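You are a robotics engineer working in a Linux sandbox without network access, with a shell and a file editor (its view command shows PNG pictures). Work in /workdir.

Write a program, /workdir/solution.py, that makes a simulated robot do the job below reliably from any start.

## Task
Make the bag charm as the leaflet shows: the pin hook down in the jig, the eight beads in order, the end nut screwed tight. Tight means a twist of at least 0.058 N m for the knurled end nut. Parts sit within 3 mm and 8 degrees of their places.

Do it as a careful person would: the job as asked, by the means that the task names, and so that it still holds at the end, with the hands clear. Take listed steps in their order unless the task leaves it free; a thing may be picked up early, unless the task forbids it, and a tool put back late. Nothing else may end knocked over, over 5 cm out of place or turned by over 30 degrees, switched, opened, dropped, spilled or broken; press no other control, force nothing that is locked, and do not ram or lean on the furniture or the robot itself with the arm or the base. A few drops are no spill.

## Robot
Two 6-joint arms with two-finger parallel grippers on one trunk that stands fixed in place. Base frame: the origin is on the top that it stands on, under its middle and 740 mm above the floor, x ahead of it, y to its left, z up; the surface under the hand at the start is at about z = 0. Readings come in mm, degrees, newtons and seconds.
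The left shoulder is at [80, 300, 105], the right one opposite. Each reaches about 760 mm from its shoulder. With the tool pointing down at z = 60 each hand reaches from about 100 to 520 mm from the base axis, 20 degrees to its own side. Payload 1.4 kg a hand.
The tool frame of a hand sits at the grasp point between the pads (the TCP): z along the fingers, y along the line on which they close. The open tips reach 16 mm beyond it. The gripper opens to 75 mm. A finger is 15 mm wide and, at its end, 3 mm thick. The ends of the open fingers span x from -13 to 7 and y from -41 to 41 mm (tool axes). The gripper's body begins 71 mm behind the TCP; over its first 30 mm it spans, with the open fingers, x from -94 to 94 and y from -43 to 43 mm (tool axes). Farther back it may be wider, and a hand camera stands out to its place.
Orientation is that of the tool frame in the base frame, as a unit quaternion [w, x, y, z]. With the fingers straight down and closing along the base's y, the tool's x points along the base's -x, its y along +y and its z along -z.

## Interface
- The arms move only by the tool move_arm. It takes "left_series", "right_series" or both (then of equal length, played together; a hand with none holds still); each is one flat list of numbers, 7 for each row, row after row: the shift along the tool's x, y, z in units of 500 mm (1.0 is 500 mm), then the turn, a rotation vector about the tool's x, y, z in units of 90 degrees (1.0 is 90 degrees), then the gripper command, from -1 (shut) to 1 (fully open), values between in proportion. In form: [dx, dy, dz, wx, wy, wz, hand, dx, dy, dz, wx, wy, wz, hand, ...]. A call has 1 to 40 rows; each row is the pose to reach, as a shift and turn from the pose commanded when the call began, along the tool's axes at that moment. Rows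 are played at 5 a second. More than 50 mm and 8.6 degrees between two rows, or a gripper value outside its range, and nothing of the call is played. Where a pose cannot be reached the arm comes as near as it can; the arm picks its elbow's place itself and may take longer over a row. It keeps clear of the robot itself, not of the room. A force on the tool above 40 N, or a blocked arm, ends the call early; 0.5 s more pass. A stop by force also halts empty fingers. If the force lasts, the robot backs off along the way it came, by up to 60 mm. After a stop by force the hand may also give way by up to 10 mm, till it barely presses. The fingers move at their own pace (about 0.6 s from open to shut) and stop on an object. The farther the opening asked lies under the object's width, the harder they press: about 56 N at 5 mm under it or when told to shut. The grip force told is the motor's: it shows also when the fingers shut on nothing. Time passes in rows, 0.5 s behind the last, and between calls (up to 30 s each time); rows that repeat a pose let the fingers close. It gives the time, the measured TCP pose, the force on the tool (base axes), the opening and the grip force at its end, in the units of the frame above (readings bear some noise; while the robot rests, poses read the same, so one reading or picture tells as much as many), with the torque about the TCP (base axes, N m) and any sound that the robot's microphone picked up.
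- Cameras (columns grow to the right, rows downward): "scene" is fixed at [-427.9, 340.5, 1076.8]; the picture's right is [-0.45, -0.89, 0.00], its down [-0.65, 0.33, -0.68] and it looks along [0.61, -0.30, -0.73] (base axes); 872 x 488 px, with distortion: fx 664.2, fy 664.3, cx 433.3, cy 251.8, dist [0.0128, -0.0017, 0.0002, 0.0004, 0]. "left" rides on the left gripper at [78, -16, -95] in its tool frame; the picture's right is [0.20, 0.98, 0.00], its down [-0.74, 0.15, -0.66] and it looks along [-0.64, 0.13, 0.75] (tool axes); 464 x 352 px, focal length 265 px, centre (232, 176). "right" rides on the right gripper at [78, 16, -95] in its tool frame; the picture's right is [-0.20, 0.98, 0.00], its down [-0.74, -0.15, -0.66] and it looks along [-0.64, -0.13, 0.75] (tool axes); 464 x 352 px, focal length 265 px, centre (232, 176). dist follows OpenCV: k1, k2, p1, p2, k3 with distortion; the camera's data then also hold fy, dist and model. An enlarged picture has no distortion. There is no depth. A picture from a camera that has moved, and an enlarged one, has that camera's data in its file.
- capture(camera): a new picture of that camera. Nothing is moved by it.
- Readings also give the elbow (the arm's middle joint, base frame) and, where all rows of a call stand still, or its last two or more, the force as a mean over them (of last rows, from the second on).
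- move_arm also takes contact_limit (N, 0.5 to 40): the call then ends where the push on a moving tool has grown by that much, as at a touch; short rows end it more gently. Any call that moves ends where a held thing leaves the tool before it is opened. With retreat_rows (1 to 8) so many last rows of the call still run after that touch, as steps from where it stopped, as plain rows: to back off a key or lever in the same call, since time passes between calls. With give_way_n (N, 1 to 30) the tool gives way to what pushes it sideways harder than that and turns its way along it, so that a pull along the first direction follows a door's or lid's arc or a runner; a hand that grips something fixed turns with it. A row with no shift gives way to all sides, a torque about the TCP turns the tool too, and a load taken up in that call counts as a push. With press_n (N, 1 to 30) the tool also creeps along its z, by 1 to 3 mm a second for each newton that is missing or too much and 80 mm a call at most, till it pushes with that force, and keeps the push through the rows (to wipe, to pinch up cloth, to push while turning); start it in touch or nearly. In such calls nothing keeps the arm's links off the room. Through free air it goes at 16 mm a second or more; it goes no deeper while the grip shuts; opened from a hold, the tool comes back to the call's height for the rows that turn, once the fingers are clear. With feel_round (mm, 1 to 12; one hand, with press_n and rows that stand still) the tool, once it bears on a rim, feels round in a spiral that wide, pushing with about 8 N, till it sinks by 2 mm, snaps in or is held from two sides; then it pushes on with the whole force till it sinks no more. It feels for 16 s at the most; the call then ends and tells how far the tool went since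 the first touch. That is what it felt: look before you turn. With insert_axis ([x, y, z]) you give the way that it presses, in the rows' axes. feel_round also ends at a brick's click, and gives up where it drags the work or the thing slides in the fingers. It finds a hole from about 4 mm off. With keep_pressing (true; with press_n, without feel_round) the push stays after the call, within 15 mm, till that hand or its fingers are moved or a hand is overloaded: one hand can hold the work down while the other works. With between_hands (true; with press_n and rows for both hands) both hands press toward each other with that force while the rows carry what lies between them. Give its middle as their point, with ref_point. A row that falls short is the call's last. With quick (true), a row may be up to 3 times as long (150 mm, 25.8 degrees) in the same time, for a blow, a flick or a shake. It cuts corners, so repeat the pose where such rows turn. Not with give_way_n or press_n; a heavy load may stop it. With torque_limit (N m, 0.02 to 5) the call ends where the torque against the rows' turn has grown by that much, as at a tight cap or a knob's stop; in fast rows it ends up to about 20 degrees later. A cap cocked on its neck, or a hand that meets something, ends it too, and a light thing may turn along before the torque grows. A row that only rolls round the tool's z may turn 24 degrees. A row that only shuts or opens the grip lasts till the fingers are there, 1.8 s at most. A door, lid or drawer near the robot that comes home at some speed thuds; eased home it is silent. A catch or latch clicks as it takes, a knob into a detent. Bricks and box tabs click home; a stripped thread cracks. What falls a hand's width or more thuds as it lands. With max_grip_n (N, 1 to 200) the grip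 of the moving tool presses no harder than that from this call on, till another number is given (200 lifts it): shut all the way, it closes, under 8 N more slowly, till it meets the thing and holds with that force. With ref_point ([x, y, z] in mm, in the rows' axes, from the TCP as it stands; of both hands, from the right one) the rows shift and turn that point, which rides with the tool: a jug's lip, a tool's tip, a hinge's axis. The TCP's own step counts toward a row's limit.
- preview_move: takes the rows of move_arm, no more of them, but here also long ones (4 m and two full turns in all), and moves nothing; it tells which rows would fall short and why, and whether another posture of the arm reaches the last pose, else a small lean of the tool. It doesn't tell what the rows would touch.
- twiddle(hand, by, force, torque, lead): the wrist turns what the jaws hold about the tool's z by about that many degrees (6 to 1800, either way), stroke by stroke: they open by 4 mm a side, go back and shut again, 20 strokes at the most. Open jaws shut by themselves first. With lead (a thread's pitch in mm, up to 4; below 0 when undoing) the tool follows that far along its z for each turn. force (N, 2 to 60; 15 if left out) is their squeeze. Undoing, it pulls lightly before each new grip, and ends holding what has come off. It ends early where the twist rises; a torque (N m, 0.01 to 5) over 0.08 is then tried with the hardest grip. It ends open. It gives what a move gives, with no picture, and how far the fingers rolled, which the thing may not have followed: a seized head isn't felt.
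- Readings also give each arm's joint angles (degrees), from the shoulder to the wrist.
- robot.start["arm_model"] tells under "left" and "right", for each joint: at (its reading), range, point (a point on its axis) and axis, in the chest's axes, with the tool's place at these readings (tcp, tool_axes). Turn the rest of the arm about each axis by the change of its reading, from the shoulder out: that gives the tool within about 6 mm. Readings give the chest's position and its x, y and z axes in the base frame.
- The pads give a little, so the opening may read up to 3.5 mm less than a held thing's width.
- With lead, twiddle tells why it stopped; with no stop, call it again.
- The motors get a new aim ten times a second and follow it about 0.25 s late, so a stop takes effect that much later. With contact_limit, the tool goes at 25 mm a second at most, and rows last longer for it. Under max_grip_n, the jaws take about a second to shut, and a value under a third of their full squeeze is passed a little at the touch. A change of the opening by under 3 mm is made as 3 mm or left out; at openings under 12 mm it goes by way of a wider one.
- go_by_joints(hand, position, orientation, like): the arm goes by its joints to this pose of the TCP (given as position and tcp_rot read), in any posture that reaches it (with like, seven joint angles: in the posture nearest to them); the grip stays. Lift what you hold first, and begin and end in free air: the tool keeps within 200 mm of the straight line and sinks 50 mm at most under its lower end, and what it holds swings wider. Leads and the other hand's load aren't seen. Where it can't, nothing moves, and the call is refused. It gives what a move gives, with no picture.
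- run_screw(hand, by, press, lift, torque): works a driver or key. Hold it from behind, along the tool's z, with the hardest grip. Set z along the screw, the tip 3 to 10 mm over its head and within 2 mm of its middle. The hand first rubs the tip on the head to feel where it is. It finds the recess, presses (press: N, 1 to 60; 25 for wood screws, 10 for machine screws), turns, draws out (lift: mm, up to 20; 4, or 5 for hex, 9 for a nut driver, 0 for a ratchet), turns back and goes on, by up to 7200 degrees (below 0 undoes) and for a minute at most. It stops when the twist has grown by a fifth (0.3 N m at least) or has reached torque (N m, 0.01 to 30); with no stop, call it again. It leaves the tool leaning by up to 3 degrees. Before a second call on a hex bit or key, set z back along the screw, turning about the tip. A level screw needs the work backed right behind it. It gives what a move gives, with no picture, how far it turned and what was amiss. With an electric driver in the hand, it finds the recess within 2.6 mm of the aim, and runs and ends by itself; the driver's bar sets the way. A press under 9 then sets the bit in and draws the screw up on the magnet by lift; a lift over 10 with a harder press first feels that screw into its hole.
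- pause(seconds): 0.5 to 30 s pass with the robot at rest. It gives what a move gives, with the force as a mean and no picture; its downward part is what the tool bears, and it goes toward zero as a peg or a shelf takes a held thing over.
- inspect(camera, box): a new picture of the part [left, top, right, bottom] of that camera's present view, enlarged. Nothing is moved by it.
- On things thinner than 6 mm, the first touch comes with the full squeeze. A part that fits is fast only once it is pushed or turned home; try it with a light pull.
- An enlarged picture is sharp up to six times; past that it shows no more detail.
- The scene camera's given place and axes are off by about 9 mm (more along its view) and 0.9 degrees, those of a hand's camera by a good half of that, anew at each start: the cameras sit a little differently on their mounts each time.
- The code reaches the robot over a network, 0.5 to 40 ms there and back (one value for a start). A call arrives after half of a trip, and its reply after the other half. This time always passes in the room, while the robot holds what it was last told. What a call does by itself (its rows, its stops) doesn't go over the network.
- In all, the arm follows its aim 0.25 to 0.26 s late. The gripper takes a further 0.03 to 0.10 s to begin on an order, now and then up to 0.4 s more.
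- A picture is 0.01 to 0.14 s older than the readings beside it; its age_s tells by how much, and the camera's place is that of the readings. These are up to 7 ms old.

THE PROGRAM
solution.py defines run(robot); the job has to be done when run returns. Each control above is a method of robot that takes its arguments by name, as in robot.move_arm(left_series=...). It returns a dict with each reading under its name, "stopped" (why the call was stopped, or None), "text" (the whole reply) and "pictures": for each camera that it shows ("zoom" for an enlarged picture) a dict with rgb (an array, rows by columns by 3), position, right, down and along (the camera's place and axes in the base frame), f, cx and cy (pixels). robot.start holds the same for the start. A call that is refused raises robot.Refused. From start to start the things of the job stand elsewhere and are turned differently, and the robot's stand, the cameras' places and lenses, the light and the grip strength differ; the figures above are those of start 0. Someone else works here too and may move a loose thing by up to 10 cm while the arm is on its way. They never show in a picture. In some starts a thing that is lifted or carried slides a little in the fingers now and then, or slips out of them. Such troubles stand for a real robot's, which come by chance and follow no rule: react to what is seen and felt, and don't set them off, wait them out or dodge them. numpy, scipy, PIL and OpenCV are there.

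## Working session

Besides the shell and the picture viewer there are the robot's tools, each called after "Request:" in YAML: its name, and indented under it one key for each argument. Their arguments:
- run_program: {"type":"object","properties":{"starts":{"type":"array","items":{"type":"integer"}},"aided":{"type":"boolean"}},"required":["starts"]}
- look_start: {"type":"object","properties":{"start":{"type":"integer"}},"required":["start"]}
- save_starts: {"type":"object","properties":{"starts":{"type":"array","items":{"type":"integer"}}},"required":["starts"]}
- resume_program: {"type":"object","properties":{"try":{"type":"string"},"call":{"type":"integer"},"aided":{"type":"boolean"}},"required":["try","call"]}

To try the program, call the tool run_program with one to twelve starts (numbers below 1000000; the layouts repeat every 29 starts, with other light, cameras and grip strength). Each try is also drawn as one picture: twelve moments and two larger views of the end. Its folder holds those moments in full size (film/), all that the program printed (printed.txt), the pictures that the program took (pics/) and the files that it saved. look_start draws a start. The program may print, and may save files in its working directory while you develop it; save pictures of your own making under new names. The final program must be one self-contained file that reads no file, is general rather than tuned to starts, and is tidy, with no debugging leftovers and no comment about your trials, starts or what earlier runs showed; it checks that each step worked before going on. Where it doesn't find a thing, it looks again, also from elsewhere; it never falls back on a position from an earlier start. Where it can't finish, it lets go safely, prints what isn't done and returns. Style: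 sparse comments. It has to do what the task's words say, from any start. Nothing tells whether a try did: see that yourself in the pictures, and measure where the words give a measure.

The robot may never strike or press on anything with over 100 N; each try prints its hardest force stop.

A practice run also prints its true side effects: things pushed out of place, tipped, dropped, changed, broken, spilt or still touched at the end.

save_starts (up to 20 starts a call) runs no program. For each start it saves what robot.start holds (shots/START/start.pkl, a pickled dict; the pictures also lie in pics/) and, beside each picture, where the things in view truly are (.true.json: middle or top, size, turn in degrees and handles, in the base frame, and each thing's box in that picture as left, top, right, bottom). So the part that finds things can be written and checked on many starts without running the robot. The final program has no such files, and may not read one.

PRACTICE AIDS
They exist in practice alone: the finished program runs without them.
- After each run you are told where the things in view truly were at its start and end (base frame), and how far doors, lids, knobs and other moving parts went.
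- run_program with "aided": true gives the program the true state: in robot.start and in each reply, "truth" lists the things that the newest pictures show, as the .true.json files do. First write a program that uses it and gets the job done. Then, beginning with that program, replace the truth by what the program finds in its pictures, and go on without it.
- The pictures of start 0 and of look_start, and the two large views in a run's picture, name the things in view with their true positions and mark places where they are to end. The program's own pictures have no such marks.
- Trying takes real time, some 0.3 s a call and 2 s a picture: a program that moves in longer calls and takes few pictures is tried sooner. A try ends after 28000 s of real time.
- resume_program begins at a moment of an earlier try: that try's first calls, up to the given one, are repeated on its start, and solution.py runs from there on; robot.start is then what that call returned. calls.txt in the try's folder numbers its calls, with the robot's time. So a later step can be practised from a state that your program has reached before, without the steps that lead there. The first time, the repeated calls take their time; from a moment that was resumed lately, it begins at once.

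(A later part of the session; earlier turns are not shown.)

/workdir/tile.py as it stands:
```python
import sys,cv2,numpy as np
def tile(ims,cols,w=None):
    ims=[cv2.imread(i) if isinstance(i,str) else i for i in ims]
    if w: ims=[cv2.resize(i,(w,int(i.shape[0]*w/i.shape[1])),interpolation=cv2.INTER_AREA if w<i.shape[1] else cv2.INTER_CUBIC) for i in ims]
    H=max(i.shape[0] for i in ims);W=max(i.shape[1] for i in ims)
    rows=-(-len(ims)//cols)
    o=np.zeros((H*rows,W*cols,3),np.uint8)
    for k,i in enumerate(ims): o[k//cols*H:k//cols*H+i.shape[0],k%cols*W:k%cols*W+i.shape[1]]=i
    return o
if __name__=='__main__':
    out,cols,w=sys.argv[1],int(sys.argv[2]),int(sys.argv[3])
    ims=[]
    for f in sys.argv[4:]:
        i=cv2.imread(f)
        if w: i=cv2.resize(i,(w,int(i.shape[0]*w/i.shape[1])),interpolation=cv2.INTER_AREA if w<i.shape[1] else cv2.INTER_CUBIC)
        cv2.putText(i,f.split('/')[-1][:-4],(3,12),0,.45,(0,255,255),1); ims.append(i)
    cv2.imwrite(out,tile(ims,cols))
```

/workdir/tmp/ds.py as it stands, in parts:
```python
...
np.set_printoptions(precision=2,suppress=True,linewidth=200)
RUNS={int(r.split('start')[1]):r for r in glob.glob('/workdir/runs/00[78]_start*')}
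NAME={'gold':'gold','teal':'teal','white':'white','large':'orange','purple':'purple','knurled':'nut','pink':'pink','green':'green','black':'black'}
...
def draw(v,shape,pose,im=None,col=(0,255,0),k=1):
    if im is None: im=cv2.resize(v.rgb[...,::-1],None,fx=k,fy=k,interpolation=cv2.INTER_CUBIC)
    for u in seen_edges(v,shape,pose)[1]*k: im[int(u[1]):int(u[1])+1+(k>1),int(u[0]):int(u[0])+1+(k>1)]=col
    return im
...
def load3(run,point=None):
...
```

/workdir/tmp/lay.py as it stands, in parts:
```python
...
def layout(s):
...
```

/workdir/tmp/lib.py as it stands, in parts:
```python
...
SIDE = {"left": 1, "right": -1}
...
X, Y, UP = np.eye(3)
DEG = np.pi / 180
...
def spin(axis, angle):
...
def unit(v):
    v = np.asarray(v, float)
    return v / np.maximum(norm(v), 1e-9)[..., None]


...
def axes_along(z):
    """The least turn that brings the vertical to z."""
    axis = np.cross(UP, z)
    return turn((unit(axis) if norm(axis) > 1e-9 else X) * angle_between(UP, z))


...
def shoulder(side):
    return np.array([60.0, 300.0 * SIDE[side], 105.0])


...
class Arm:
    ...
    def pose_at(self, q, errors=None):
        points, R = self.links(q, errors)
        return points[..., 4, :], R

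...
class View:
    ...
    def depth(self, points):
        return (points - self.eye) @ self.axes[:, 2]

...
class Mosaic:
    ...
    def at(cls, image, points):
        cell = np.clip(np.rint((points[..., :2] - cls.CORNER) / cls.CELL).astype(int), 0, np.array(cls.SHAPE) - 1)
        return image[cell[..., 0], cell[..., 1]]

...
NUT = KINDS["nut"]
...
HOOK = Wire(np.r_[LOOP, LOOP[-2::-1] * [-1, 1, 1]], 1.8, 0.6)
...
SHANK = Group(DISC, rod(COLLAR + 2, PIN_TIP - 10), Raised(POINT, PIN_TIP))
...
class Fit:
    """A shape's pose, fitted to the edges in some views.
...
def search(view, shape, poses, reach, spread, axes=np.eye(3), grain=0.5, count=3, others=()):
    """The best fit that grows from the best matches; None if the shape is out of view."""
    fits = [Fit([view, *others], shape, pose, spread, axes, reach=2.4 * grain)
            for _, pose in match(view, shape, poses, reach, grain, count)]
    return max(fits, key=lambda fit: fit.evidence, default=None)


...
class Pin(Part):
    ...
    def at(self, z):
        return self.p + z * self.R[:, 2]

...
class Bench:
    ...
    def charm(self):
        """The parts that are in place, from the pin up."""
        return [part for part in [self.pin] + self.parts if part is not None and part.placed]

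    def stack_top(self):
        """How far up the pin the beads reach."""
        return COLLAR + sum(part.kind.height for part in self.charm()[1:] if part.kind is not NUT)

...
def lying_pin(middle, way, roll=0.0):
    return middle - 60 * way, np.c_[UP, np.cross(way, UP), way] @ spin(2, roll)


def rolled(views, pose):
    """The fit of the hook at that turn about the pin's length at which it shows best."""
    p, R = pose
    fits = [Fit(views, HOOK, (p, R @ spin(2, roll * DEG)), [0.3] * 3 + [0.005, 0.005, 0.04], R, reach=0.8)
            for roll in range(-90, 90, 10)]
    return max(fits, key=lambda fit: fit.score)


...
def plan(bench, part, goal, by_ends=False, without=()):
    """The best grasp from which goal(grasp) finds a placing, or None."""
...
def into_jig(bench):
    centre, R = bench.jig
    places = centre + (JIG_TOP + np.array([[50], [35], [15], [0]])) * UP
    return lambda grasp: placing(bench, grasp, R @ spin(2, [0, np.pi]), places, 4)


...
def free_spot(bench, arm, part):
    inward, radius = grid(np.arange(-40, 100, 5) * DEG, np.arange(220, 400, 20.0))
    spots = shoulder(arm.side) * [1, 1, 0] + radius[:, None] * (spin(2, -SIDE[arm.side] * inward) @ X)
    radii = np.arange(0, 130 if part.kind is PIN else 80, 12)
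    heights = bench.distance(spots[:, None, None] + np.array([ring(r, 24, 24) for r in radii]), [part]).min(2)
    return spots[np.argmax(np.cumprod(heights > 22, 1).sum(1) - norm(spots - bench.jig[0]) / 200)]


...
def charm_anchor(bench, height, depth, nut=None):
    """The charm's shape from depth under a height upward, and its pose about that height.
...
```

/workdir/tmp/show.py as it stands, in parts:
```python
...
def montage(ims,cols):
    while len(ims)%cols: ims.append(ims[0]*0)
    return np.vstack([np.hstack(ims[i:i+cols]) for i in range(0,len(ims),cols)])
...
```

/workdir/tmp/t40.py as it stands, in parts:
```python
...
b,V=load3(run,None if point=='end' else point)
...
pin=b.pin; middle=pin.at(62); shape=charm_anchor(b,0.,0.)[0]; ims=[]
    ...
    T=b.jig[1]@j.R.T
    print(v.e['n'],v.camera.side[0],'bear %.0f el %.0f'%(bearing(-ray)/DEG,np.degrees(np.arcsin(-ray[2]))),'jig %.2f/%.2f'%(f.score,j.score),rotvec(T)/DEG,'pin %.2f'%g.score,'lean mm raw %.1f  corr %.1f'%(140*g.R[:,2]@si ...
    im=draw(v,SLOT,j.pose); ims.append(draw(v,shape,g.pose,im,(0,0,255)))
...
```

```bash
cd /workdir; export OMP_NUM_THREADS=1 OPENBLAS_NUM_THREADS=1; python - <<'E'
s=open('tmp/t40.py').read()
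s=s.replace("'base %.1f'%((g.p-pin.p)@side))","'base %.1f'%((g.p-pin.p)@side),end=' ')\n    v.eye=pin.p+T@(v.eye-j.p); v.axes=T@v.axes\n    g=search(v,shape,poses,2,[1,1,.4,.1,.1,.02],grain=.7); print('crown',((g.p+140*g.R[:,2])-pin.at(140))@b.jig[1],'%.2f'%g.score)")
open('tmp/t40.py','w').write(s)
E
cd tmp; python t40.py 022_5 stand_pin1 100 122 | cut -c1-20,75-; python t40.py 022_3 end 120 135| cut -c1-20,75-; python t40.py 022_5 thread8 220 235| cut -c1-20,75-; python t40.py 022_9 end 280 400| cut -c1-20,75-; python t40.py 022_19 end 440 470| cut -c1-20,75-;  grep -h TRUTH ../runs/022_start{9,19}/out.txt | tail -8
```

```text
111 l bear 147 el 42w 3.2  corr 1.9 base 0.2 crown [-2.98 -8.49 -0.8 ] 0.58
112 l bear 117 el 41w 2.8  corr 1.7 base 0.1 crown [-7.46 -5.99 -0.71] 0.55
114 l bear 148 el 42.2  corr 0.8 base 0.1 crown [-3.26 -6.85 -0.54] 0.53
115 l bear 117 el 42w 2.0  corr 0.7 base 0.1 crown [-5.2  -3.58 -0.1 ] 0.57
117 l bear 147 el 41w 1.9  corr 0.9 base 0.2 crown [-0.91 -3.35 -0.2 ] 0.56
118 l bear 117 el 41w 1.6  corr 0.4 base 0.1 crown [-4.74 -3.   -0.11] 0.58
119 l bear 176 el 33w 2.3  corr 1.0 base 0.0 crown [ 0.59 -8.09  0.02] 0.65
129 l bear 147 el 41w -1.7  corr -0.6 base 0.2 crown [-1.41 -1.6   0.76] 0.58
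130 l bear 167 el 33w 0.3  corr 0.5 base -0.2 crown [-0.38 -3.3   0.61] 0.61
131 l bear 147 el 41w -4.2  corr -0.5 base 0.0 crown [-0.92 -0.87  0.81] 0.57
132 l bear 147 el 41w -1.4  corr -0.5 base 0.2 crown [2.52 4.49 0.67] 0.54
133 l bear 147 el 41w -1.3  corr -0.5 base 0.2 crown [-3.71 -5.34 -0.21] 0.57
134 l bear 147 el 41w -1.6  corr -0.6 base 0.2 crown [-3.45 -4.94 -0.23] 0.54
222 l bear 118 el 42w 2.0  corr 0.9 base 0.3 crown [-7.43 -5.4  -1.52] 0.44
223 l bear 177 el 33w 1.5  corr 0.0 base 0.5 crown [ 0.22 -5.45  0.02] 0.44
225 l bear 147 el 41w 2.4  corr 0.9 base 0.0 crown [-1.9  -4.63 -0.06] 0.44
226 l bear 117 el 42w 2.0  corr 0.8 base 0.2 crown [-4.35 -3.37  0.15] 0.43
227 l bear 177 el 33w 1.1  corr 0.1 base 0.2 crown [ 0.01 -6.66 -0.29] 0.46
229 l bear 147 el 41w 2.0  corr 0.4 base -0.3 crown [-3.96 -6.08 -0.78] 0.45
230 l bear 117 el 42.7  corr 0.8 base -0.1 crown [-2.85 -2.2   0.99] 0.44
231 l bear 117 el 42w 1.6  corr 0.6 base -0.1 crown [-3.97 -2.6   0.54] 0.43
232 l bear 177 el 33w 0.8  corr -0.1 base -0.2 crown [-0.67 -6.15 -0.18] 0.47
234 l bear 147 el 42w 2.5  corr 0.9 base -0.3 crown [-2.31 -4.57 -0.23] 0.44
294 r bear -98 el 49w 0.2  corr 1.0 base -0.0 crown [3.35 0.53 1.32] 0.57
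295 r bear -138 el 4aw -0.1  corr -0.3 base 0.3 crown [ 2.41 -2.7   1.24] 0.56
 867 c701 TRUTH charm [280 100  93] y-90 t0 | purple [280  99 133] y-86 t0
 893 c720 TRUTH charm [280 100  93] y-90 t0 | purple [280  99 133] y-86 t0
 919 c739 TRUTH charm [280 100  93] y-90 t0 | purple [280  99 133] y-86 t0
 945 c756 TRUTH charm [280 100  93] y-90 t0 | purple [280  99 133] y-86 t0
 971 c775 TRUTH charm [280 100  93] y-90 t0 | purple [280  99 133] y-86 t0
1018 c821 TRUTH charm [280 100  93] y-90 t0 | purple [280  99 133] y-86 t0
1107 c880 TRUTH charm [280 100  93] y-92 t0 | purple [279 100 133] y-88 t0 | knurled [280 100 182] y113 t0
1547 c1017 TRUTH purple [280 102 133] y-88 t1 | knurled [280 103 178] y-170 t1Traceback (most recent call last):
  File "/workdir/tmp/t40.py", line 24, in <module>
    cv2.imwrite('/workdir/tmp/o.png',show.montage(ims[:6],3))
                                     ~~~~~~~~~~~~^^^^^^^^^^^
  File "/workdir/tmp/show.py", line 12, in montage
    return np.vstack([np.hstack(ims[i:i+cols]) for i in range(0,len(ims),cols)])
           ~~~~~~~~~^^^^^^^^^^^^^^^^^^^^^^^^^^^^^^^^^^^^^^^^^^^^^^^^^^^^^^^^^^^^
    return _nx.concatenate(arrs, 0, dtype=dtype, casting=casting)
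           ~~~~~~~~~~~~~~~^^^^^^^^^^^^^^^^^^^^^^^^^^^^^^^^^^^^^^^
ValueError: need at least one array to concatenate
```

```bash
cd /workdir; grep -n "nearest_arm\|bench.look\|\.slide(" src/*.py | grep -v "^src/exp\|dev" ; grep -n "STEP\|MISHAP\|TRUTH\|TEXT" runs/022_start0/out.txt | grep -v "torque grew" | cut -c1-220 | head -70
```

```text
src/find.py:76:def nearest_arm(bench, place):
src/find.py:96:        arm = nearest_arm(bench, part.p)
src/find.py:99:        bench.look(arm, part.p + 8 * face, lambda way: 2 * np.minimum(way @ face, 0.7), without=[part], skip=3.0)
src/find.py:103:            view.slide(part.p - fit.p)
src/find.py:114:    arm, tried = nearest_arm(bench, part.p), []
src/find.py:116:        bench.look(arm, part.p, slanting(tried), without=[part])
src/find.py:155:        camera = nearest_arm(bench, places[0]) if move else bench.scene
src/find.py:158:                bench.look(camera, places[0], slanting([]), (240, 300, 370), skip=15.0)
src/find.py:181:        arm, views = nearest_arm(bench, near), []
src/find.py:183:            bench.look(arm, near, slanting([unit(view.eye - near) for view in views]), (300, 370), skip=30.0)
src/find.py:223:    arm, tried = nearest_arm(bench, middle), []
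src/find.py:225:        bench.look(arm, middle, lambda ways: slanting(tried)(ways) - np.abs(ways @ way), (300, 370), [bench.pin], 12.0)
src/find.py:234:        bench.look(arm, p, lambda ways: slanting([])(ways) - 2 * np.abs(ways @ R[:, 2] + 0.4), without=[bench.pin], skip=12.0)
src/job.py:88:    view.slide(pose[0] - fit.p)
src/job.py:124:            bench.look(observer, middle, merit, (240, 300), bench.charm(), 12.0)
src/job.py:222:    for attempt, arm in enumerate([*bench.arms.values()] + [nearest_arm(bench, middle)] * 2):
src/job.py:224:            bench.look(arm, middle, lambda way: slanting(tried)(way) - 2 * way[:, 2], (240, 300), bench.charm(), 15.0)
src/job.py:240:    arm = nearest_arm(bench, middle)
src/job.py:249:        bench.look(arm, middle, merit, (300, 370), bench.charm(), 15.0)
1:   0 c0 STEP take_stock
8: 202 c169 TRUTH 
10: 202 c169 STEP stand_pin
71: 347 c271 MISHAP stand_pin the pin part could not be set right
72: 347 c271 STEP traced
77: 350 c275 TRUTH 
79: 350 c275 STEP stand_pin
140: 459 c379 MISHAP stand_pin the pin part could not be set right
141: 459 c379 STEP traced
146: 462 c383 TRUTH 
148: 462 c383 STEP stand_pin
209: 563 c483 MISHAP stand_pin the pin part could not be set right
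210: 563 c483 STEP traced
215: 566 c487 TRUTH 
217: 566 c487 STEP stand_pin
278: 676 c591 MISHAP stand_pin the pin part could not be set right
279: 676 c591 STEP traced
284: 679 c595 TRUTH 
286: 679 c595 STEP stand_pin
347: 795 c697 MISHAP stand_pin the pin part could not be set right
348: 795 c697 STEP traced
353: 798 c701 TRUTH 
355: 798 c701 STEP stand_pin
416: 909 c801 MISHAP stand_pin the pin part could not be set right
417: 909 c801 STEP traced
422: 912 c805 TRUTH 
424: 912 c805 STEP stand_pin
487:1027 c899 TRUTH charm [233 -50  93] y135 t0
489:1027 c899 STEP thread gold
525:1087 c940 TRUTH charm [234 -49  93] y135 t0
527:1087 c940 STEP thread teal
530:1097 c943    TEXT move_arm the right forearm leant on something, up to 12 N
559:1138 c978 TRUTH charm [234 -50  93] y135 t0
561:1138 c978 STEP thread white
608:1198 c1033 TRUTH charm [234 -50  93] y135 t0
610:1198 c1033 STEP thread orange
675:1272 c1107 TRUTH charm [233 -49  93] y135 t0
677:1272 c1107 STEP thread white
712:1328 c1150 TRUTH charm [233 -49  93] y135 t0
714:1328 c1150 STEP thread purple
754:1374 c1196 TRUTH charm [233 -49  93] y135 t0 | purple [233 -49 133] y-137 t0
756:1374 c1196 STEP thread teal
802:1426 c1252 TRUTH charm [233 -49  93] y135 t0 | purple [233 -49 133] y-137 t0
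804:1426 c1252 STEP thread gold
839:1461 c1288 TRUTH charm [233 -49  93] y135 t0 | purple [233 -49 133] y-137 t0
841:1461 c1288 STEP start_nut
843:1467 c1296 MISHAP start_nut the hole of the nut part was not seen
844:1467 c1296 STEP traced
852:1481 c1304 TRUTH charm [233 -49  93] y135 t0 | purple [233 -49 133] y-137 t0
854:1481 c1304 STEP start_nut
885:1759 c1520 TRUTH charm [234 -50  93] y133 t0 | purple [234 -50 133] y-138 t0 | knurled [234 -50 182] y172 t0
887:1759 c1520 STEP screw
995:2721 c1729 MISHAP screw the nut does not run down the thread
996:2722 c1729 STEP traced
1034:2742 c1741 MISHAP BUG Traceback (most recent call last):
1055:2742 c1741 STEP traced
1063:2759 c1750 TRUTH charm [233 -50  93] y133 t0 | purple [234 -50 133] y-180 t0 | knurled [233 -50 179] y95 t0
1065:2759 c1750 STEP screw
1086:2874 c1785 TRUTH purple [234 -50 133] y176 t0 | knurled [233 -50 178] y-134 t0
```

```bash
cd /workdir; sed -n 9,60p runs/022_start0/out.txt | grep -v "   go " | cut -c1-230
```

```text
 202 c169 checkpoint take_stock0
 202 c169 STEP stand_pin
 209 c173   examine_pin([ 517.02 -127.43   21.49] [-0.67  0.74 -0.  ]) -> True
 209 c173  find_pin() -> None
 216 c173  plan(pin@[476.4 -77.8  21.5] z[ 0.68 -0.73  0.  ]) -> None
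 226 c173  plan(pin@[476.4 -77.8  21.5] z[ 0.68 -0.73  0.  ]) -> grasp(right hp[34.5  0.   9. ] axis[-1.  0. -0.] open19)
 234 c175   refit(pin@[476.4 -77.8  21.5] z[ 0.68 -0.73  0.  ] (v147)) -> None
 236 c179   refit(pin@[477.3 -78.7  21.6] z[ 0.67 -0.74  0.01] (v147,v148)) -> None
 240 c184  take(grasp(right hp[34.5  0.   9. ] axis[-1.  0. -0.] open19)) -> None
 243 c185   carry(grasp(right hp[34.4 -1.7 10.1] axis[-1. -0.  0.] open19)) -> (arr,[ 334.43 -421.94    9.07])
 247 c189  put_down(grasp(right hp[34.4 -1.7 10.1] axis[-1. -0.  0.] open19)) -> None
 253 c193   examine_pin([ 386.27 -452.14    9.  ] [ 0.86 -0.5  -0.  ]) -> True
 253 c193  find_pin() -> None
 254 c193  plan(pin@[ 335.2 -423.4    6. ] z[ 0.87 -0.49 -0.03]) -> None
 256 c193  plan(pin@[ 335.2 -423.4    6. ] z[ 0.87 -0.49 -0.03]) -> grasp(right hp[36.9  0.  10.9] axis[-1.    0.    0.09] open19)
 259 c195   refit(pin@[ 335.2 -423.4    6. ] z[ 0.87 -0.49 -0.03] (v151)) -> None
 260 c198   refit(pin@[ 336.2 -420.8    6.2] z[ 0.87 -0.5  -0.04] (v151,v152)) -> None
 265 c203  take(grasp(right hp[36.9  0.  10.9] axis[-1.    0.    0.09] open19)) -> None
 267 c205   carry(grasp(right hp[36.5  0.3 11.5] axis[-1.    0.    0.08] open19)) -> (arr,[ 334.21 -422.31    8.55])
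 271 c209  put_down(grasp(right hp[36.5  0.3 11.5] axis[-1.    0.    0.08] open19)) -> None
 279 c213   examine_pin([ 386.27 -452.14    9.  ] [ 0.87 -0.5   0.  ]) -> True
 279 c213  find_pin() -> None
 280 c213  plan(pin@[ 332.7 -424.6    6. ] z[ 0.87 -0.49 -0.03]) -> None
 282 c213  plan(pin@[ 332.7 -424.6    6. ] z[ 0.87 -0.49 -0.03]) -> grasp(right hp[36.9  0.  10.9] axis[-1.    0.    0.09] open19)
 285 c215   refit(pin@[ 332.7 -424.6    6. ] z[ 0.87 -0.49 -0.03] (v155)) -> None
 287 c219   refit(pin@[ 332.7 -423.     6.1] z[ 0.87 -0.5  -0.04] (v155,v156)) -> None
 292 c224  take(grasp(right hp[36.9  0.  10.9] axis[-1.    0.    0.09] open19)) -> None
 294 c226   carry(grasp(right hp[36.1 -0.1 10.8] axis[-1.    0.    0.08] open19)) -> (arr,[ 334.26 -422.24    8.63])
 299 c230  put_down(grasp(right hp[36.1 -0.1 10.8] axis[-1.    0.    0.08] open19)) -> None
 305 c234   examine_pin([ 386.27 -452.14    9.  ] [ 0.87 -0.5   0.  ]) -> True
 305 c234  find_pin() -> None
 306 c234  plan(pin@[ 331.7 -424.2    6. ] z[ 0.87 -0.49 -0.03]) -> None
 308 c234  plan(pin@[ 331.7 -424.2    6. ] z[ 0.87 -0.49 -0.03]) -> grasp(right hp[36.9  0.  10.9] axis[-1.    0.    0.09] open19)
 312 c236   refit(pin@[ 331.7 -424.2    6. ] z[ 0.87 -0.49 -0.03] (v159)) -> None
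 314 c240   refit(pin@[ 332.  -422.2    6.2] z[ 0.87 -0.49 -0.05] (v159,v160)) -> None
 319 c245  take(grasp(right hp[36.9  0.  10.9] axis[-1.    0.    0.09] open19)) -> None
 321 c247   carry(grasp(right hp[37.7 -0.  10.6] axis[-1.    0.    0.09] open19)) -> (arr,[ 334.31 -422.15    9.2 ])
 324 c251  put_down(grasp(right hp[37.7 -0.  10.6] axis[-1.    0.    0.09] open19)) -> None
 330 c255   examine_pin([ 386.27 -452.14    9.  ] [ 0.87 -0.5  -0.  ]) -> True
 330 c255  find_pin() -> None
```

```bash
cd /workdir; export OMP_NUM_THREADS=1 OPENBLAS_NUM_THREADS=1; cat > tmp/t41.py <<'E'
from lay import *
import functools
for s in map(int,sys.argv[1:]):
    b,T=layout(s); pin0=b.pin
    goal=into_jig(b)
    for arm in b.arms.values():
        spot=free_spot(b,arm,pin0); out=[]; t=time.time()
        radial=unit((spot-shoulder(arm.side))*[1,1,0])
        for h in range(-180,180,30):
            way=spin(2,-SIDE[arm.side]*h*DEG)@radial
            p,R=lying_pin(spot+4*UP,unit(way-0.032*UP),np.pi/2); R=Rotation.from_matrix(R).as_matrix()
            b.pin=Pin((p,R)); g=plan(b,b.pin,goal)
            out.append('%d:%s'%(h,'-' if g is None else '%s%.0f'%(g.arm.side[0],np.degrees(np.arccos(-g.R[2,2]*1.0)))))
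        b.pin=pin0
        print(s,arm.side[0],spot[:2].round(),' '.join(out),'%.0fs'%(time.time()-t),flush=True)
E
cd tmp; (python t41.py 0 11 24 > a.txt &  python t41.py 9 3 8 > b.txt; wait); cat a.txt b.txt; sed -n 424,487p ../runs/022_start0/out.txt | grep "plan\|carry" | tail -4 | cut -c1-200
```

```text
0 l [149.  56.] -180:l60 -150:l55 -120:l55 -90:l65 -60:r65 -30:r65 0:l80 30:l75 60:- 90:- 120:l65 150:l55 39s
0 r [ 259. -393.] -180:- -150:- -120:r60 -90:r65 -60:r65 -30:r65 0:r65 30:r65 60:r65 90:r65 120:r60 150:- 24s
11 l [259. 207.] -180:- -150:- -120:l65 -90:l65 -60:l65 -30:l65 0:l90 30:l65 60:l65 90:l65 120:l65 150:r65 27s
11 r [ 395. -241.] -180:r70 -150:r70 -120:r70 -90:r70 -60:r70 -30:r85 0:r85 30:r85 60:r70 90:r70 120:r70 150:r70 23s
24 l [319. 277.] -180:l60 -150:l60 -120:l60 -90:l60 -60:l80 -30:l80 0:l80 30:l80 60:l80 90:l80 120:l60 150:l60 25s
24 r [ 259. -393.] -180:- -150:- -120:r60 -90:r65 -60:r65 -30:r70 0:r70 30:r70 60:r65 90:r65 120:r60 150:- 25s
9 l [369. 383.] -180:- -150:- -120:- -90:- -60:- -30:- 0:- 30:- 60:- 90:- 120:- 150:- 25s
9 r [ 296. -410.] -180:- -150:- -120:- -90:- -60:- -30:- 0:- 30:- 60:- 90:- 120:- 150:- 26s
3 l [351. 544.] -180:l70 -150:l70 -120:l65 -90:l65 -60:l75 -30:- 0:- 30:- 60:l75 90:l65 120:l65 150:l70 20s
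3 r [ 360. -300.] -180:r65 -150:r65 -120:r65 -90:r65 -60:r70 -30:r75 0:r75 30:r75 60:r70 90:r65 120:r65 150:r65 24s
8 l [398. 177.] -180:- -150:- -120:- -90:- -60:- -30:- 0:- 30:- 60:r45 90:r45 120:r45 150:r45 23s
8 r [ 305. -506.] -180:r45 -150:r45 -120:r45 -90:r60 -60:- -30:- 0:- 30:- 60:- 90:r60 120:r45 150:r45 24s
 944 c830  plan(pin@[ 334.1 -422.6    6. ] z[ 0.87 -0.5  -0.03]) -> grasp(right hp[36.9  0.  10.9] axis[-1.    0.    0.09] open19)
 953 c839   carry(grasp(right hp[36.6  0.1 11.6] axis[-1.    0.    0.08] open19)) -> (arr,[ 334.18 -422.36    8.62])
 963 c847  plan(pin@[ 333.6 -424.1    6. ] z[ 0.87 -0.5  -0.03]) -> grasp(right hp[66.2  0.  20.5] axis[-1.    0.   -0.09] open8)
 976 c858  carry(grasp(right hp[66.5 -0.7 23. ] axis[-1.    0.   -0.08] open8)) -> (arr,[235.33 -48.81  33.52])
```

```bash
cd /workdir; export OMP_NUM_THREADS=1 OPENBLAS_NUM_THREADS=1; cat > tmp/t42.py <<'E'
from ds import *
import show,re
ims=[]
for run in sys.argv[1:]:
    b,V=load3(run,'take_stock0')
    txt=open(glob.glob('/workdir/runs/'+run.replace('_','_start'))[0]+'/out.txt').read()
    m=re.search(r'plan\(pin@\[(.*?)\] z\[(.*?)\]',txt); p=np.array(m[1].split(),float); z=unit(np.array(m[2].split(),float))
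    v=[v for v in V if v.tag=='examine_pin'][1]
    R=lying_pin(p,z)[1]
    fit=search(v,SHANK,[(p,R)],12,[3,3,3,.003,.01,.01],R[:,[2,0,1]]); h=rolled([v],fit.pose)
    print(run,'roll',np.degrees(np.arctan2(h.R[:,0]@R[:,1],h.R[:,0]@R[:,0])).round(),h.score)
    ims.append(draw(v,HOOK,h.pose))
cv2.imwrite('/workdir/tmp/o.png',show.montage(ims[:6],3))
E
cd tmp; python t42.py 022_0 022_3 022_5 022_9 022_15 022_19
```

```text
022_0 roll 21.0 0.3430439351949893
022_3 roll 14.0 0.35822627876287916
022_5 roll 20.0 0.3570313630755792
022_9 roll 18.0 0.3704931180282971
022_15 roll 14.0 0.3777664072722097
022_19 roll 13.0 0.520411609292482
```

View /workdir/tmp/o.png

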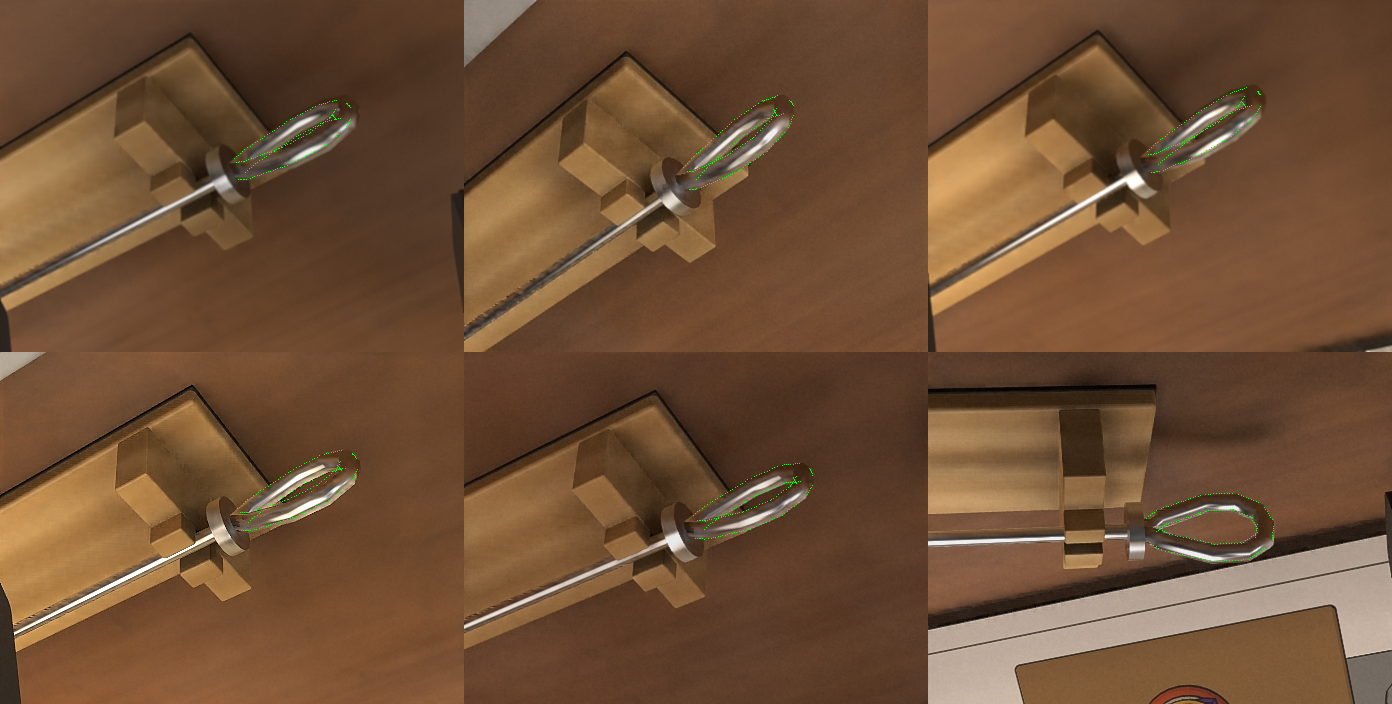

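```bash
cd /workdir; sed -n '841,843p;854,1000p' runs/022_start0/out.txt | grep -v "spot_held\|park" | cut -c1-170 | awk '/sweep/{n++; if(n>6) next} {print}' | head -90; sed -n '1065,1090p' runs/022_start0/out.txt | cut -c1-150
```

```text
1461 c1288 STEP start_nut
1467 c1296  examine(nut@[422.1  98.    9.4] z[0.75 0.54 0.38]) TROUBLE the hole of the nut part was not seen
1467 c1296 MISHAP start_nut the hole of the nut part was not seen
1481 c1304 STEP start_nut
1486 c1308  examine(nut@[415.5 106.5   9.9] z[0.59 0.45 0.67]) -> False
1605 c1408   hunt(nut (v439,v440,v441) [415.46 106.55   9.86] 5) -> None
1699 c1489   hunt(nut [23] [415.46 106.55   9.86] 5) -> nut@[ 143.2 -142.2    7.6] z[-0. -0.  1.]
1699 c1489  find_part(nut [415.46 106.55   9.86]) -> nut@[ 143.2 -142.2    7.6] z[-0. -0.  1.]
1703 c1491  examine(nut@[ 143.2 -142.2    7.6] z[-0. -0.  1.]) -> True
1705 c1491  plan(nut@[ 144.3 -145.9    7.6] z[0. 0. 1.]) -> grasp(right hp[ 0.2  0.  12.5] axis[-0.5   0.   -0.87] open31)
1711 c1493   refit(nut@[ 144.3 -145.9    7.6] z[0. 0. 1.] (v596)) -> None
1713 c1496       go right [ 129.8 -144.9   31.5] err [-0.6  0.9  0.2] F [-0.2, 0.8, 0.7] open 31.3
1713 c1497   refit(nut@[ 143.2 -142.9    7.6] z[0. 0. 1.] (v596,v597)) -> None
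1716 c1500       go right [ 136.2 -143.7   19.3] err [-0.3 -0.7 -1.4] F [-0.5, 1.5, 1.1] open 31.3
1719 c1502  take(grasp(right hp[ 0.2  0.  12.5] axis[-0.5   0.   -0.87] open31)) -> None
1722 c1503  carry(grasp(right hp[-0.8  0.7 11.5] axis[-0.5  -0.   -0.87] open31)) -> (arr,[235.33 -48.81 180.22])
1724 c1505       go right [237.1 -55.  209.1] err [ 0.1  0.3 -0.4] F [-0.1, 0.3, -1.6] open 14.3
1729 c1508   measure(grasp(right hp[-0.8  0.7 11.5] axis[-0.5  -0.   -0.87] open31) [235.33 -48.81 184.02] 30 (,([235.33 -48.81 180.02],arr))) -> ([235.62 -49.2  198.86],
1729 c1508  align(grasp(right hp[-0.8  0.7 11.5] axis[-0.5  -0.   -0.87] open31) [235.33 -48.81 199.52] arr [235.33 -48.81 184.02] 30 (,([235.33 -48.81 180.02],arr))) -> 
1731 c1510       go right [236.9 -54.2 202.4] err [ 0.  -0.1 -0.6] F [3.4, 1.2, 3.1] open 14.3
1732 c1512   measure(grasp(right hp[-0.1  0.6 11.3] axis[-0.49 -0.01 -0.87] open31) [235.33 -48.81 184.02] 30 (,([235.33 -48.81 180.02],arr))) -> ([235.89 -48.63 191.7 ],
1732 c1512  align(grasp(right hp[-0.1  0.6 11.3] axis[-0.49 -0.01 -0.87] open31) [235.33 -48.81 192.52] arr [235.33 -48.81 184.02] 30 (,([235.33 -48.81 180.02],arr))) -> 
1734 c1513       go right [236.2 -54.7 195.2] err [ 1.4 -0.8  0.2] F [-0.3, 0.1, 0.2] open 14.3
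1738 c1514       go right [236.2 -54.7 192.2] err [-1.1 -0.6 -0.4] F [2.3, 0.8, 1.6] open 14.3
1738 c1514  lower(grasp(right hp[-0.2  0.1 11.6] axis[-0.5  -0.02 -0.87] open31) ([235.33 -48.81 185.22],[235.33 -48.81 182.22]) arr 2.00) -> True
1738 c1515  nut_gap(right 4.20) -> 3.48
1753 c1516  sweep(grasp(right hp[-0.2  0.1 11.6] axis[-0.5  -0.02 -0.87] open31) [234.94 -46.46 180.6 ] -4.71) -> None
1758 c1519  confirm(nut@[235.3 -48.8 180.1] z[-0. -0.  1.]) -> fit([235.4 -49.6 181.5] z[0.01 0.01 1.  ] s0.36 e11 sh1.00)
1759 c1520 TRUTH charm [234 -50  93] y133 t0 | purple [234 -50 133] y-138 t0 | knurled [234 -50 182] y172 t0
1759 c1520 checkpoint start_nut10
1759 c1520 STEP screw
1759 c1520  crown_grasp(nut@[235.3 -48.8 180.1] z[-0. -0.  1.] [235.33 -48.81 180.12]) -> (grasp(left hp[ 0.   0.  13.3] axis[-0.57  0.   -0.82] open26),arr)
1763 c1523   sweep(grasp(left hp[ 0.   0.  13.3] axis[-0.57  0.   -0.82] open26) [235.33 -48.81 202.12] -2.01) -> None
1764 c1525   sweep(grasp(left hp[ 0.   0.  13.3] axis[-0.57  0.   -0.82] open26) [235.33 -48.81 202.12] -1.40) -> None
1766 c1527   sweep(grasp(left hp[ 0.   0.  13.3] axis[-0.57  0.   -0.82] open26) [235.33 -48.81 202.12] -0.79) -> None
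1767 c1529   sweep(grasp(left hp[ 0.   0.  13.3] axis[-0.57  0.   -0.82] open26) [235.33 -48.81 202.12] -0.17) -> None
1767 c1530  sound_out(grasp(left hp[ 0.   0.  13.3] axis[-0.57  0.   -0.82] open26) arr) -> [235.71 -50.31 177.64]
1768 c1531  nut_gap(left 2.10) -> 3.49
1787 c1534  sweep(grasp(left hp[ 0.   0.  13.3] axis[-0.57  0.   -0.82] open26) [235.71 -50.31 179.14] -2.01) -> None
1792 c1537  nut_gap(left 3.49) -> 3.41
1818 c1543  nut_gap(left 3.41) -> 3.32
1843 c1549  nut_gap(left 3.32) -> 3.16
1865 c1555  nut_gap(left 3.16) -> 2.69
1884 c1561  nut_gap(left 2.69) -> 2.50
1906 c1567  nut_gap(left 2.50) -> 2.35
1926 c1573  nut_gap(left 2.35) -> 2.14
1953 c1579  nut_gap(left 2.14) -> 2.22
1976 c1585  nut_gap(left 2.22) -> 2.12
1997 c1591  nut_gap(left 2.12) -> 1.83
2023 c1597  nut_gap(left 1.83) -> 1.57
2053 c1603  nut_gap(left 1.57) -> 1.39
2085 c1609  nut_gap(left 1.39) -> 1.13
2120 c1615  nut_gap(left 1.13) -> 0.97
2144 c1621  nut_gap(left 0.97) -> 0.72
2189 c1627  nut_gap(left 0.72) -> 0.90
2213 c1633  nut_gap(left 0.90) -> 1.04
2252 c1639  nut_gap(left 1.04) -> 0.76
2294 c1645  nut_gap(left 0.76) -> 0.19
2335 c1651  nut_gap(left 0.19) -> 0.42
2365 c1657  nut_gap(left 0.42) -> 0.08
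2396 c1663  nut_gap(left 0.08) -> 0.02
2424 c1669  nut_gap(left 0.02) -> 0.23
2450 c1675  nut_gap(left 0.23) -> 0.42
2477 c1681  nut_gap(left 0.42) -> 0.03
2505 c1687  nut_gap(left 0.03) -> 0.08
2538 c1693  nut_gap(left 0.08) -> 0.14
2563 c1699  nut_gap(left 0.14) -> 0.00
2593 c1705  nut_gap(left 0.00) -> 0.34
2619 c1711  nut_gap(left 0.34) -> 0.35
2657 c1717  nut_gap(left 0.35) -> 0.36
2687 c1723  nut_gap(left 0.36) -> 0.29
2721 c1729  nut_gap(left 0.29) -> 0.29
2721 c1729 MISHAP screw the nut does not run down the thread
2722 c1729 STEP traced
2723 c1730   let_go() -> None
2759 c1750 STEP screw
2759 c1750  crown_grasp(nut@[235.3 -48.8 180.1] z[-0. -0.  1.] [235.33 -48.81 180.12]) -> (grasp(left hp[ 0.   0.  13.3] axis[-0.57  0.   -0.82] open2
2761 c1751   park(right arr) -> None
2765 c1753   sweep(grasp(left hp[ 0.   0.  13.3] axis[-0.57  0.   -0.82] open26) [235.33 -48.81 202.12] -2.01) -> None
2767 c1755   sweep(grasp(left hp[ 0.   0.  13.3] axis[-0.57  0.   -0.82] open26) [235.33 -48.81 202.12] -1.40) -> None
2768 c1757   sweep(grasp(left hp[ 0.   0.  13.3] axis[-0.57  0.   -0.82] open26) [235.33 -48.81 202.12] -0.79) -> None
2770 c1759   sweep(grasp(left hp[ 0.   0.  13.3] axis[-0.57  0.   -0.82] open26) [235.33 -48.81 202.12] -0.17) -> None
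2770 c1760  sound_out(grasp(left hp[ 0.   0.  13.3] axis[-0.57  0.   -0.82] open26) arr) -> [234.89 -50.73 181.71]
2771 c1761  nut_gap(left 2.10) -> 0.32
2801 c1764  sweep(grasp(left hp[ 0.   0.  13.3] axis[-0.57  0.   -0.82] open26) [234.89 -50.73 182.03] -2.01) -> None
2805 c1766  sweep(grasp(left hp[ 0.   0.  13.3] axis[-0.57  0.   -0.82] open26) [234.89 -50.73 182.03] -0.17) -> None
2806 c1767  nut_gap(left 0.32) -> 0.29
2841 c1770  sweep(grasp(left hp[ 0.   0.  13.3] axis[-0.57  0.   -0.82] open26) [234.89 -50.73 182.  ] -2.01) -> None
2845 c1772  sweep(grasp(left hp[ 0.   0.  13.3] axis[-0.57  0.   -0.82] open26) [234.89 -50.73 182.  ] -0.17) -> None
2846 c1773  nut_gap(left 0.29) -> 0.14
2859 c1776    TEXT move_arm stopped in row 5 (left hand): the torque grew by the amount asked; the commanded pose is now the measured one
2859 c1776  sweep(grasp(left hp[ 0.   0.  13.3] axis[-0.57  0.   -0.82] open26) [234.89 -50.73 181.85] -2.01) -> stopped in row 5 (left hand): the tor
2862 c1778  sweep(grasp(left hp[ 0.   0.  13.3] axis[-0.57  0.   -0.82] open26) [234.89 -50.73 181.85] -0.17) -> None
2862 c1779  nut_gap(left 0.14) -> 0.17
2871 c1782    TEXT move_arm stopped in row 4 (left hand): the torque grew by the amount asked; the commanded pose is now the measured one
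2871 c1782  sweep(grasp(left hp[ 0.   0.  13.3] axis[-0.57  0.   -0.82] open26) [234.89 -50.73 181.88] -0.87 3.00) -> stopped in row 4 (left hand): th
2874 c1785 TRUTH purple [234 -50 133] y176 t0 | knurled [233 -50 178] y-134 t0
2874 c1785 checkpoint screw10
2877 c1786    park(left) -> None
2885 c1790   stance() -> ([235.56 -49.05  34.43],arr)
2885 c1790  straighten() -> None
```

```bash
cd /workdir; export OMP_NUM_THREADS=1 OPENBLAS_NUM_THREADS=1; cat > tmp/t43.py <<'E'
from ds import *
import show,re
ims=[]
for run in sys.argv[1:]:
    b,V=load3(run,'start_nut10')
    c0=[s for n,s in b.D['points'] if n=='start_nut10'][-1]['call']
    top=b.stack_top(); nut=b.charm()[-1]
    shape,pose=charm_anchor(b,top,20,nut.p)
    print(run,pose[0])
    for i,v in enumerate([v for v in V if v.e['call']>c0 and v.tag=='anchored_view']):
        if v.depth(pose[0])>220 or (i>8 and i%3): continue
        ray=unit(pose[0]-v.eye)
        f=search(v,shape,[pose],10,[8,8,.1,.003,.003,.02],axes_along(ray),grain=.3)
        g=Fit([v],shape,f.pose,[8,8,20,.02,.02,.02],axes_along(ray))
        g=Fit([v],shape,g.pose,[8,8,20,.02,.02,.02],axes_along(ray))
        h=search(v,NUT.shape,[(g.p+10*UP,b.pin.R)],6,[5,5,20,.02,.02,.02],axes_along(ray),grain=.3)
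        p,R=v.camera.pose_at(v.joints)
        print(v.e['n'],v.e['call'],'fixed',f.p-pose[0],'%.2f'%f.score,'free',g.p-pose[0],'%.2f'%g.score,'sd %.2f'%np.sqrt(ray@g.doubt[:3,:3]@ray),'nut',h.p-pose[0],'%.2f'%h.score,'tool',(g.p+7.5*UP-p)@R)
        if i in(0,6,21): ims.append(draw(v,NUT.shape,h.pose,draw(v,shape,g.pose),(0,0,255)))
cv2.imwrite('/workdir/tmp/o.png',show.montage(ims[:9],3))
E
cd tmp; python t43.py 022_0 022_9 022_19; grep -h "sound_out" ../runs/022_start{0,9,19}/out.txt | cut -c1-150
```

```text
022_0 [235.33 -48.81 170.52]
604 1524 fixed [ 1.19 -0.22 -0.27] 0.57 free [1.35 0.24 0.08] 0.57 sd 0.39 nut [ 0.78 -1.39 10.46] 0.53 tool [13.32  0.63 33.68]
605 1526 fixed [0.77 0.05 0.25] 0.56 free [ 1.23 -1.8  -1.06] 0.56 sd 0.42 nut [ 1.03 -2.22 10.3 ] 0.60 tool [11.04  0.59 35.55]
606 1528 fixed [ 0.1  -0.33  0.38] 0.64 free [ 0.57 -0.69 -0.06] 0.66 sd 0.37 nut [ 1.29 -1.85 10.41] 0.57 tool [13.74 -0.9  33.39]
607 1530 fixed [ 0.21 -0.94  0.41] 0.54 free [ 1.6  -1.06 -0.6 ] 0.56 sd 0.41 nut [ 1.4  -1.35 10.73] 0.55 tool [13.25 -0.33 33.71]
608 1531 fixed [ 0.28 -0.79  0.52] 0.55 free [ 1.09 -0.87 -0.05] 0.55 sd 0.38 nut [ 1.03 -1.19 11.12] 0.53 tool [13.39 -0.15 33.3 ]
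609 1537 fixed [ 0.2  -0.62  0.49] 0.50 free [ 0.42 -0.64  0.37] 0.50 sd 0.31 nut [ 1.03 -1.01 11.09] 0.52 tool [ 3.68  0.61 15.45]
610 1543 fixed [-0.05 -1.06  0.06] 0.52 free [ 0.04 -1.07  0.02] 0.52 sd 0.31 nut [ 0.18 -1.32 10.8 ] 0.56 tool [ 3.11 -0.27 14.83]
611 1549 fixed [-0.13 -0.75 -0.15] 0.51 free [-0.46 -0.71  0.01] 0.52 sd 0.32 nut [-0.28 -0.97 10.56] 0.58 tool [ 1.88  0.92 14.88]
612 1555 fixed [ 0.02 -0.55  0.2 ] 0.50 free [-0.66 -0.48  0.54] 0.51 sd 0.32 nut [ 0.03 -0.81 10.39] 0.55 tool [ 3.04  1.41 14.24]
613 1561 fixed [-0.02 -0.52  0.13] 0.49 free [-0.51 -0.48  0.35] 0.51 sd 0.31 nut [-0.34 -0.89 10.22] 0.57 tool [ 2.39  0.5  13.9 ]
616 1579 fixed [-0.08 -0.29  0.  ] 0.54 free [-0.84 -0.22  0.34] 0.57 sd 0.30 nut [ 0.14 -0.57  9.64] 0.61 tool [ 1.73  0.55 11.61]
619 1597 fixed [0.01 0.28 0.03] 0.49 free [-0.06  0.28  0.02] 0.51 sd 0.32 nut [-0.19 -0.28  9.16] 0.60 tool [ 1.41  2.37 12.45]
622 1615 fixed [-0.01 -1.11  0.37] 0.54 free [-1.19 -1.03  0.93] 0.59 sd 0.28 nut [-0.8  -1.13  9.06] 0.54 tool [ 0.02  1.24 10.19]
625 1633 fixed [-0.2  -1.29 -0.19] 0.49 free [-0.36 -1.29 -0.2 ] 0.53 sd 0.31 nut [-0.43 -0.93  8.42] 0.55 tool [-0.07  0.53 11.8 ]
628 1651 fixed [-0.03 -1.37  0.29] 0.52 free [-1.   -1.28  0.72] 0.53 sd 0.30 nut [ 0.33 -0.98  8.11] 0.53 tool [-0.65  0.39  8.65]
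631 1669 fixed [-0.08 -0.34 -0.13] 0.48 free [ 0.82 -0.39 -0.65] 0.49 sd 0.33 nut [-0.02 -0.82  7.56] 0.55 tool [-1.26  1.07 11.26]
634 1687 fixed [ 0.   -0.51  0.24] 0.50 free [-1.04 -0.45  0.75] 0.53 sd 0.31 nut [-0.28 -0.48  7.91] 0.52 tool [-1.1   1.9   8.93]
637 1705 fixed [-0.09 -1.45  0.15] 0.42 free [-1.65 -1.38  0.87] 0.45 sd 0.33 nut [-0.22 -0.92  8.04] 0.52 tool [-1.77  0.11  8.34]
640 1723 fixed [-0.04 -2.16  0.45] 0.53 free [-0.45 -2.14  0.58] 0.54 sd 0.32 nut [ 0.46 -1.89  8.11] 0.58 tool [-1.4  -1.08  9.26]
646 1754 fixed [-0.19 -0.33  0.65] 0.47 free [-0.22 -0.44  0.48] 0.48 sd 0.39 nut [-0.31 -0.84  7.62] 0.52 tool [10.74  0.99 30.99]
649 1760 fixed [-0.2  -1.89 -0.05] 0.53 free [-1.67 -1.78  0.97] 0.54 sd 0.41 nut [-0.48 -1.35  7.94] 0.51 tool [12.47 -0.94 28.23]
652 1773 fixed [-0.12 -1.31  0.08] 0.48 free [-1.25 -1.24  0.63] 0.51 sd 0.32 nut [-0.44 -1.    7.82] 0.54 tool [ 1.3   0.85 11.34]
022_9 [180.6   -1.7  170.53]
269 583 fixed [0.06 0.69 0.32] 0.66 free [-1.23  0.48  1.4 ] 0.68 sd 0.36 nut [ 0.82  0.53 11.42] 0.61 tool [11.82  1.59 31.96]
270 585 fixed [-0.09  0.33  0.32] 0.71 free [-0.48 -0.05  0.78] 0.72 sd 0.36 nut [ 0.84  0.58 11.12] 0.59 tool [12.48  0.57 33.25]
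271 587 fixed [0.26 0.09 0.3 ] 0.78 free [ 0.13 -0.72  1.02] 0.81 sd 0.35 nut [ 0.82  0.81 10.95] 0.66 tool [12.69  0.29 33.06]
272 589 fixed [0.4  0.22 0.11] 0.73 free [ 0.75 -0.45  0.76] 0.75 sd 0.37 nut [ 0.48  0.8  10.82] 0.63 tool [12.23 -0.2  33.22]
273 590 fixed [0.37 0.16 0.03] 0.74 free [ 0.8  -0.67  0.81] 0.77 sd 0.33 nut [ 0.48  0.63 10.8 ] 0.64 tool [12.23  0.13 33.01]
274 596 fixed [0.16 0.26 0.4 ] 0.72 free [ 0.72 -0.81  1.19] 0.75 sd 0.28 nut [ 0.43  0.17 11.33] 0.65 tool [ 2.01  0.43 14.55]
275 602 fixed [0.24 0.28 0.4 ] 0.70 free [ 0.73 -0.69  1.1 ] 0.74 sd 0.27 nut [ 0.33  0.53 10.97] 0.64 tool [ 2.56  0.23 13.95]
276 608 fixed [-0.18 -0.    0.3 ] 0.72 free [ 0.42 -1.13  1.14] 0.76 sd 0.27 nut [ 0.13 -0.23 10.97] 0.66 tool [ 2.05  0.98 14.27]
277 614 fixed [-0.01  0.16  0.47] 0.66 free [ 0.91 -1.52  1.72] 0.75 sd 0.27 nut [ 0.46 -0.4  10.95] 0.64 tool [ 2.47  0.89 13.01]
278 620 fixed [-0.17  0.22  0.72] 0.67 free [ 0.41 -0.91  1.54] 0.73 sd 0.27 nut [-0.11  0.34 10.51] 0.66 tool [ 1.22  0.51 13.27]
281 638 fixed [0.35 0.28 0.34] 0.62 free [ 1.17 -1.16  1.43] 0.71 sd 0.28 nut [-0.13  0.07  9.91] 0.63 tool [ 2.26  0.99 12.38]
284 656 fixed [0.09 0.11 0.36] 0.64 free [ 0.8  -1.19  1.33] 0.74 sd 0.27 nut [0.06 0.16 9.4 ] 0.63 tool [ 2.11  0.97 11.9 ]
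287 674 fixed [-0.26  0.01  0.35] 0.60 free [ 0.52 -1.57  1.51] 0.64 sd 0.31 nut [0.08 0.09 8.92] 0.64 tool [ 1.73  1.03 11.25]
290 692 fixed [-0.06  0.07  0.41] 0.63 free [ 0.77 -1.43  1.53] 0.72 sd 0.28 nut [-0.05 -0.11  8.43] 0.64 tool [ 1.71  1.66 10.45]
293 710 fixed [0.23 0.37 0.62] 0.69 free [ 0.69 -0.48  1.24] 0.72 sd 0.27 nut [-0.18  0.56  7.97] 0.66 tool [ 1.02  0.21 11.39]
022_19 [280.07 101.18 170.5 ]
468 884 fixed [-0.86 -0.67  0.94] 0.61 free [-0.84 -0.8   0.83] 0.62 sd 0.47 nut [-1.35 -2.57 10.4 ] 0.65 tool [11.98 -3.48 35.59]
469 886 fixed [-1.46 -1.25  0.28] 0.58 free [-1.29 -1.51 -0.03] 0.63 sd 0.41 nut [-0.98 -2.23 10.25] 0.63 tool [14.16 -3.47 33.94]
470 888 fixed [-0.69 -1.37 -0.23] 0.67 free [-1.48 -1.08  0.37] 0.68 sd 0.36 nut [-0.28 -1.28 10.41] 0.56 tool [15.09 -2.4  32.31]
471 890 fixed [ 0.4  -1.42  0.03] 0.61 free [ 0.72 -1.31 -0.36] 0.64 sd 0.43 nut [ 0.3  -0.89 11.03] 0.60 tool [14.93 -0.42 34.44]
472 891 fixed [ 0.43 -1.44  0.08] 0.67 free [ 0.33 -1.47  0.13] 0.67 sd 0.38 nut [ 0.29 -0.91 11.12] 0.60 tool [15.09 -0.47 33.89]
473 897 fixed [ 0.49 -1.39  0.28] 0.68 free [-0.47 -1.69  0.89] 0.72 sd 0.27 nut [-0.37 -1.56 11.46] 0.67 tool [ 0.89  0.04 15.25]
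474 903 fixed [ 0.25 -1.02  0.04] 0.68 free [-0.65 -1.31  0.61] 0.71 sd 0.28 nut [-0.41 -1.1  10.98] 0.68 tool [ 0.92  0.33 15.87]
475 909 fixed [ 0.28 -0.87  0.11] 0.65 free [-0.52 -1.14  0.6 ] 0.67 sd 0.31 nut [-0.14 -0.78 10.92] 0.68 tool [ 0.6   1.03 16.62]
476 915 fixed [ 0.4  -0.93  0.31] 0.67 free [-0.25 -1.14  0.72] 0.67 sd 0.29 nut [-0.08 -1.03 10.61] 0.68 tool [ 0.32  2.09 16.41]
477 921 fixed [ 0.23 -1.21 -0.09] 0.66 free [-0.9  -1.59  0.61] 0.70 sd 0.28 nut [-0.45 -1.43 10.22] 0.68 tool [ 0.23  0.75 15.52]
480 939 fixed [ 0.44 -0.89  0.44] 0.66 free [-0.44 -1.18  0.98] 0.69 sd 0.28 nut [ 0.26 -0.92  9.97] 0.68 tool [ 0.95  1.57 14.98]
483 957 fixed [ 0.57 -1.21  0.53] 0.64 free [-0.66 -1.54  1.28] 0.68 sd 0.28 nut [-0.13 -1.49  9.7 ] 0.68 tool [ 0.35  0.26 14.24]
486 975 fixed [ 0.53 -1.73  0.22] 0.60 free [-0.71 -2.1   0.99] 0.65 sd 0.28 nut [ 0.   -1.61  8.89] 0.69 tool [-0.43 -0.44 13.58]
489 993 fixed [ 0.26 -0.85  0.22] 0.63 free [-0.74 -1.14  0.84] 0.66 sd 0.27 nut [ 0.15 -0.75  8.29] 0.68 tool [-0.33  1.18 14.04]
492 1011 fixed [ 0.44 -1.35  0.22] 0.63 free [-0.26 -1.53  0.63] 0.62 sd 0.28 nut [ 0.32 -1.1   7.72] 0.69 tool [-3.78 -2.1  12.98]
1767 c1530  sound_out(grasp(left hp[ 0.   0.  13.3] axis[-0.57  0.   -0.82] open26) arr) -> [235.71 -50.31 177.64]
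2770 c1760  sound_out(grasp(left hp[ 0.   0.  13.3] axis[-0.57  0.   -0.82] open26) arr) -> [234.89 -50.73 181.71]
 738 c589  sound_out(grasp(right hp[ 0.   0.  13.3] axis[-0.5   0.   -0.87] open26) arr) -> [180.66  -1.09 177.96]
1115 c890  sound_out(grasp(left hp[ 0.   0.  13.3] axis[-0.5   0.   -0.87] open26) arr) -> [276.58 100.48 177.12]
```

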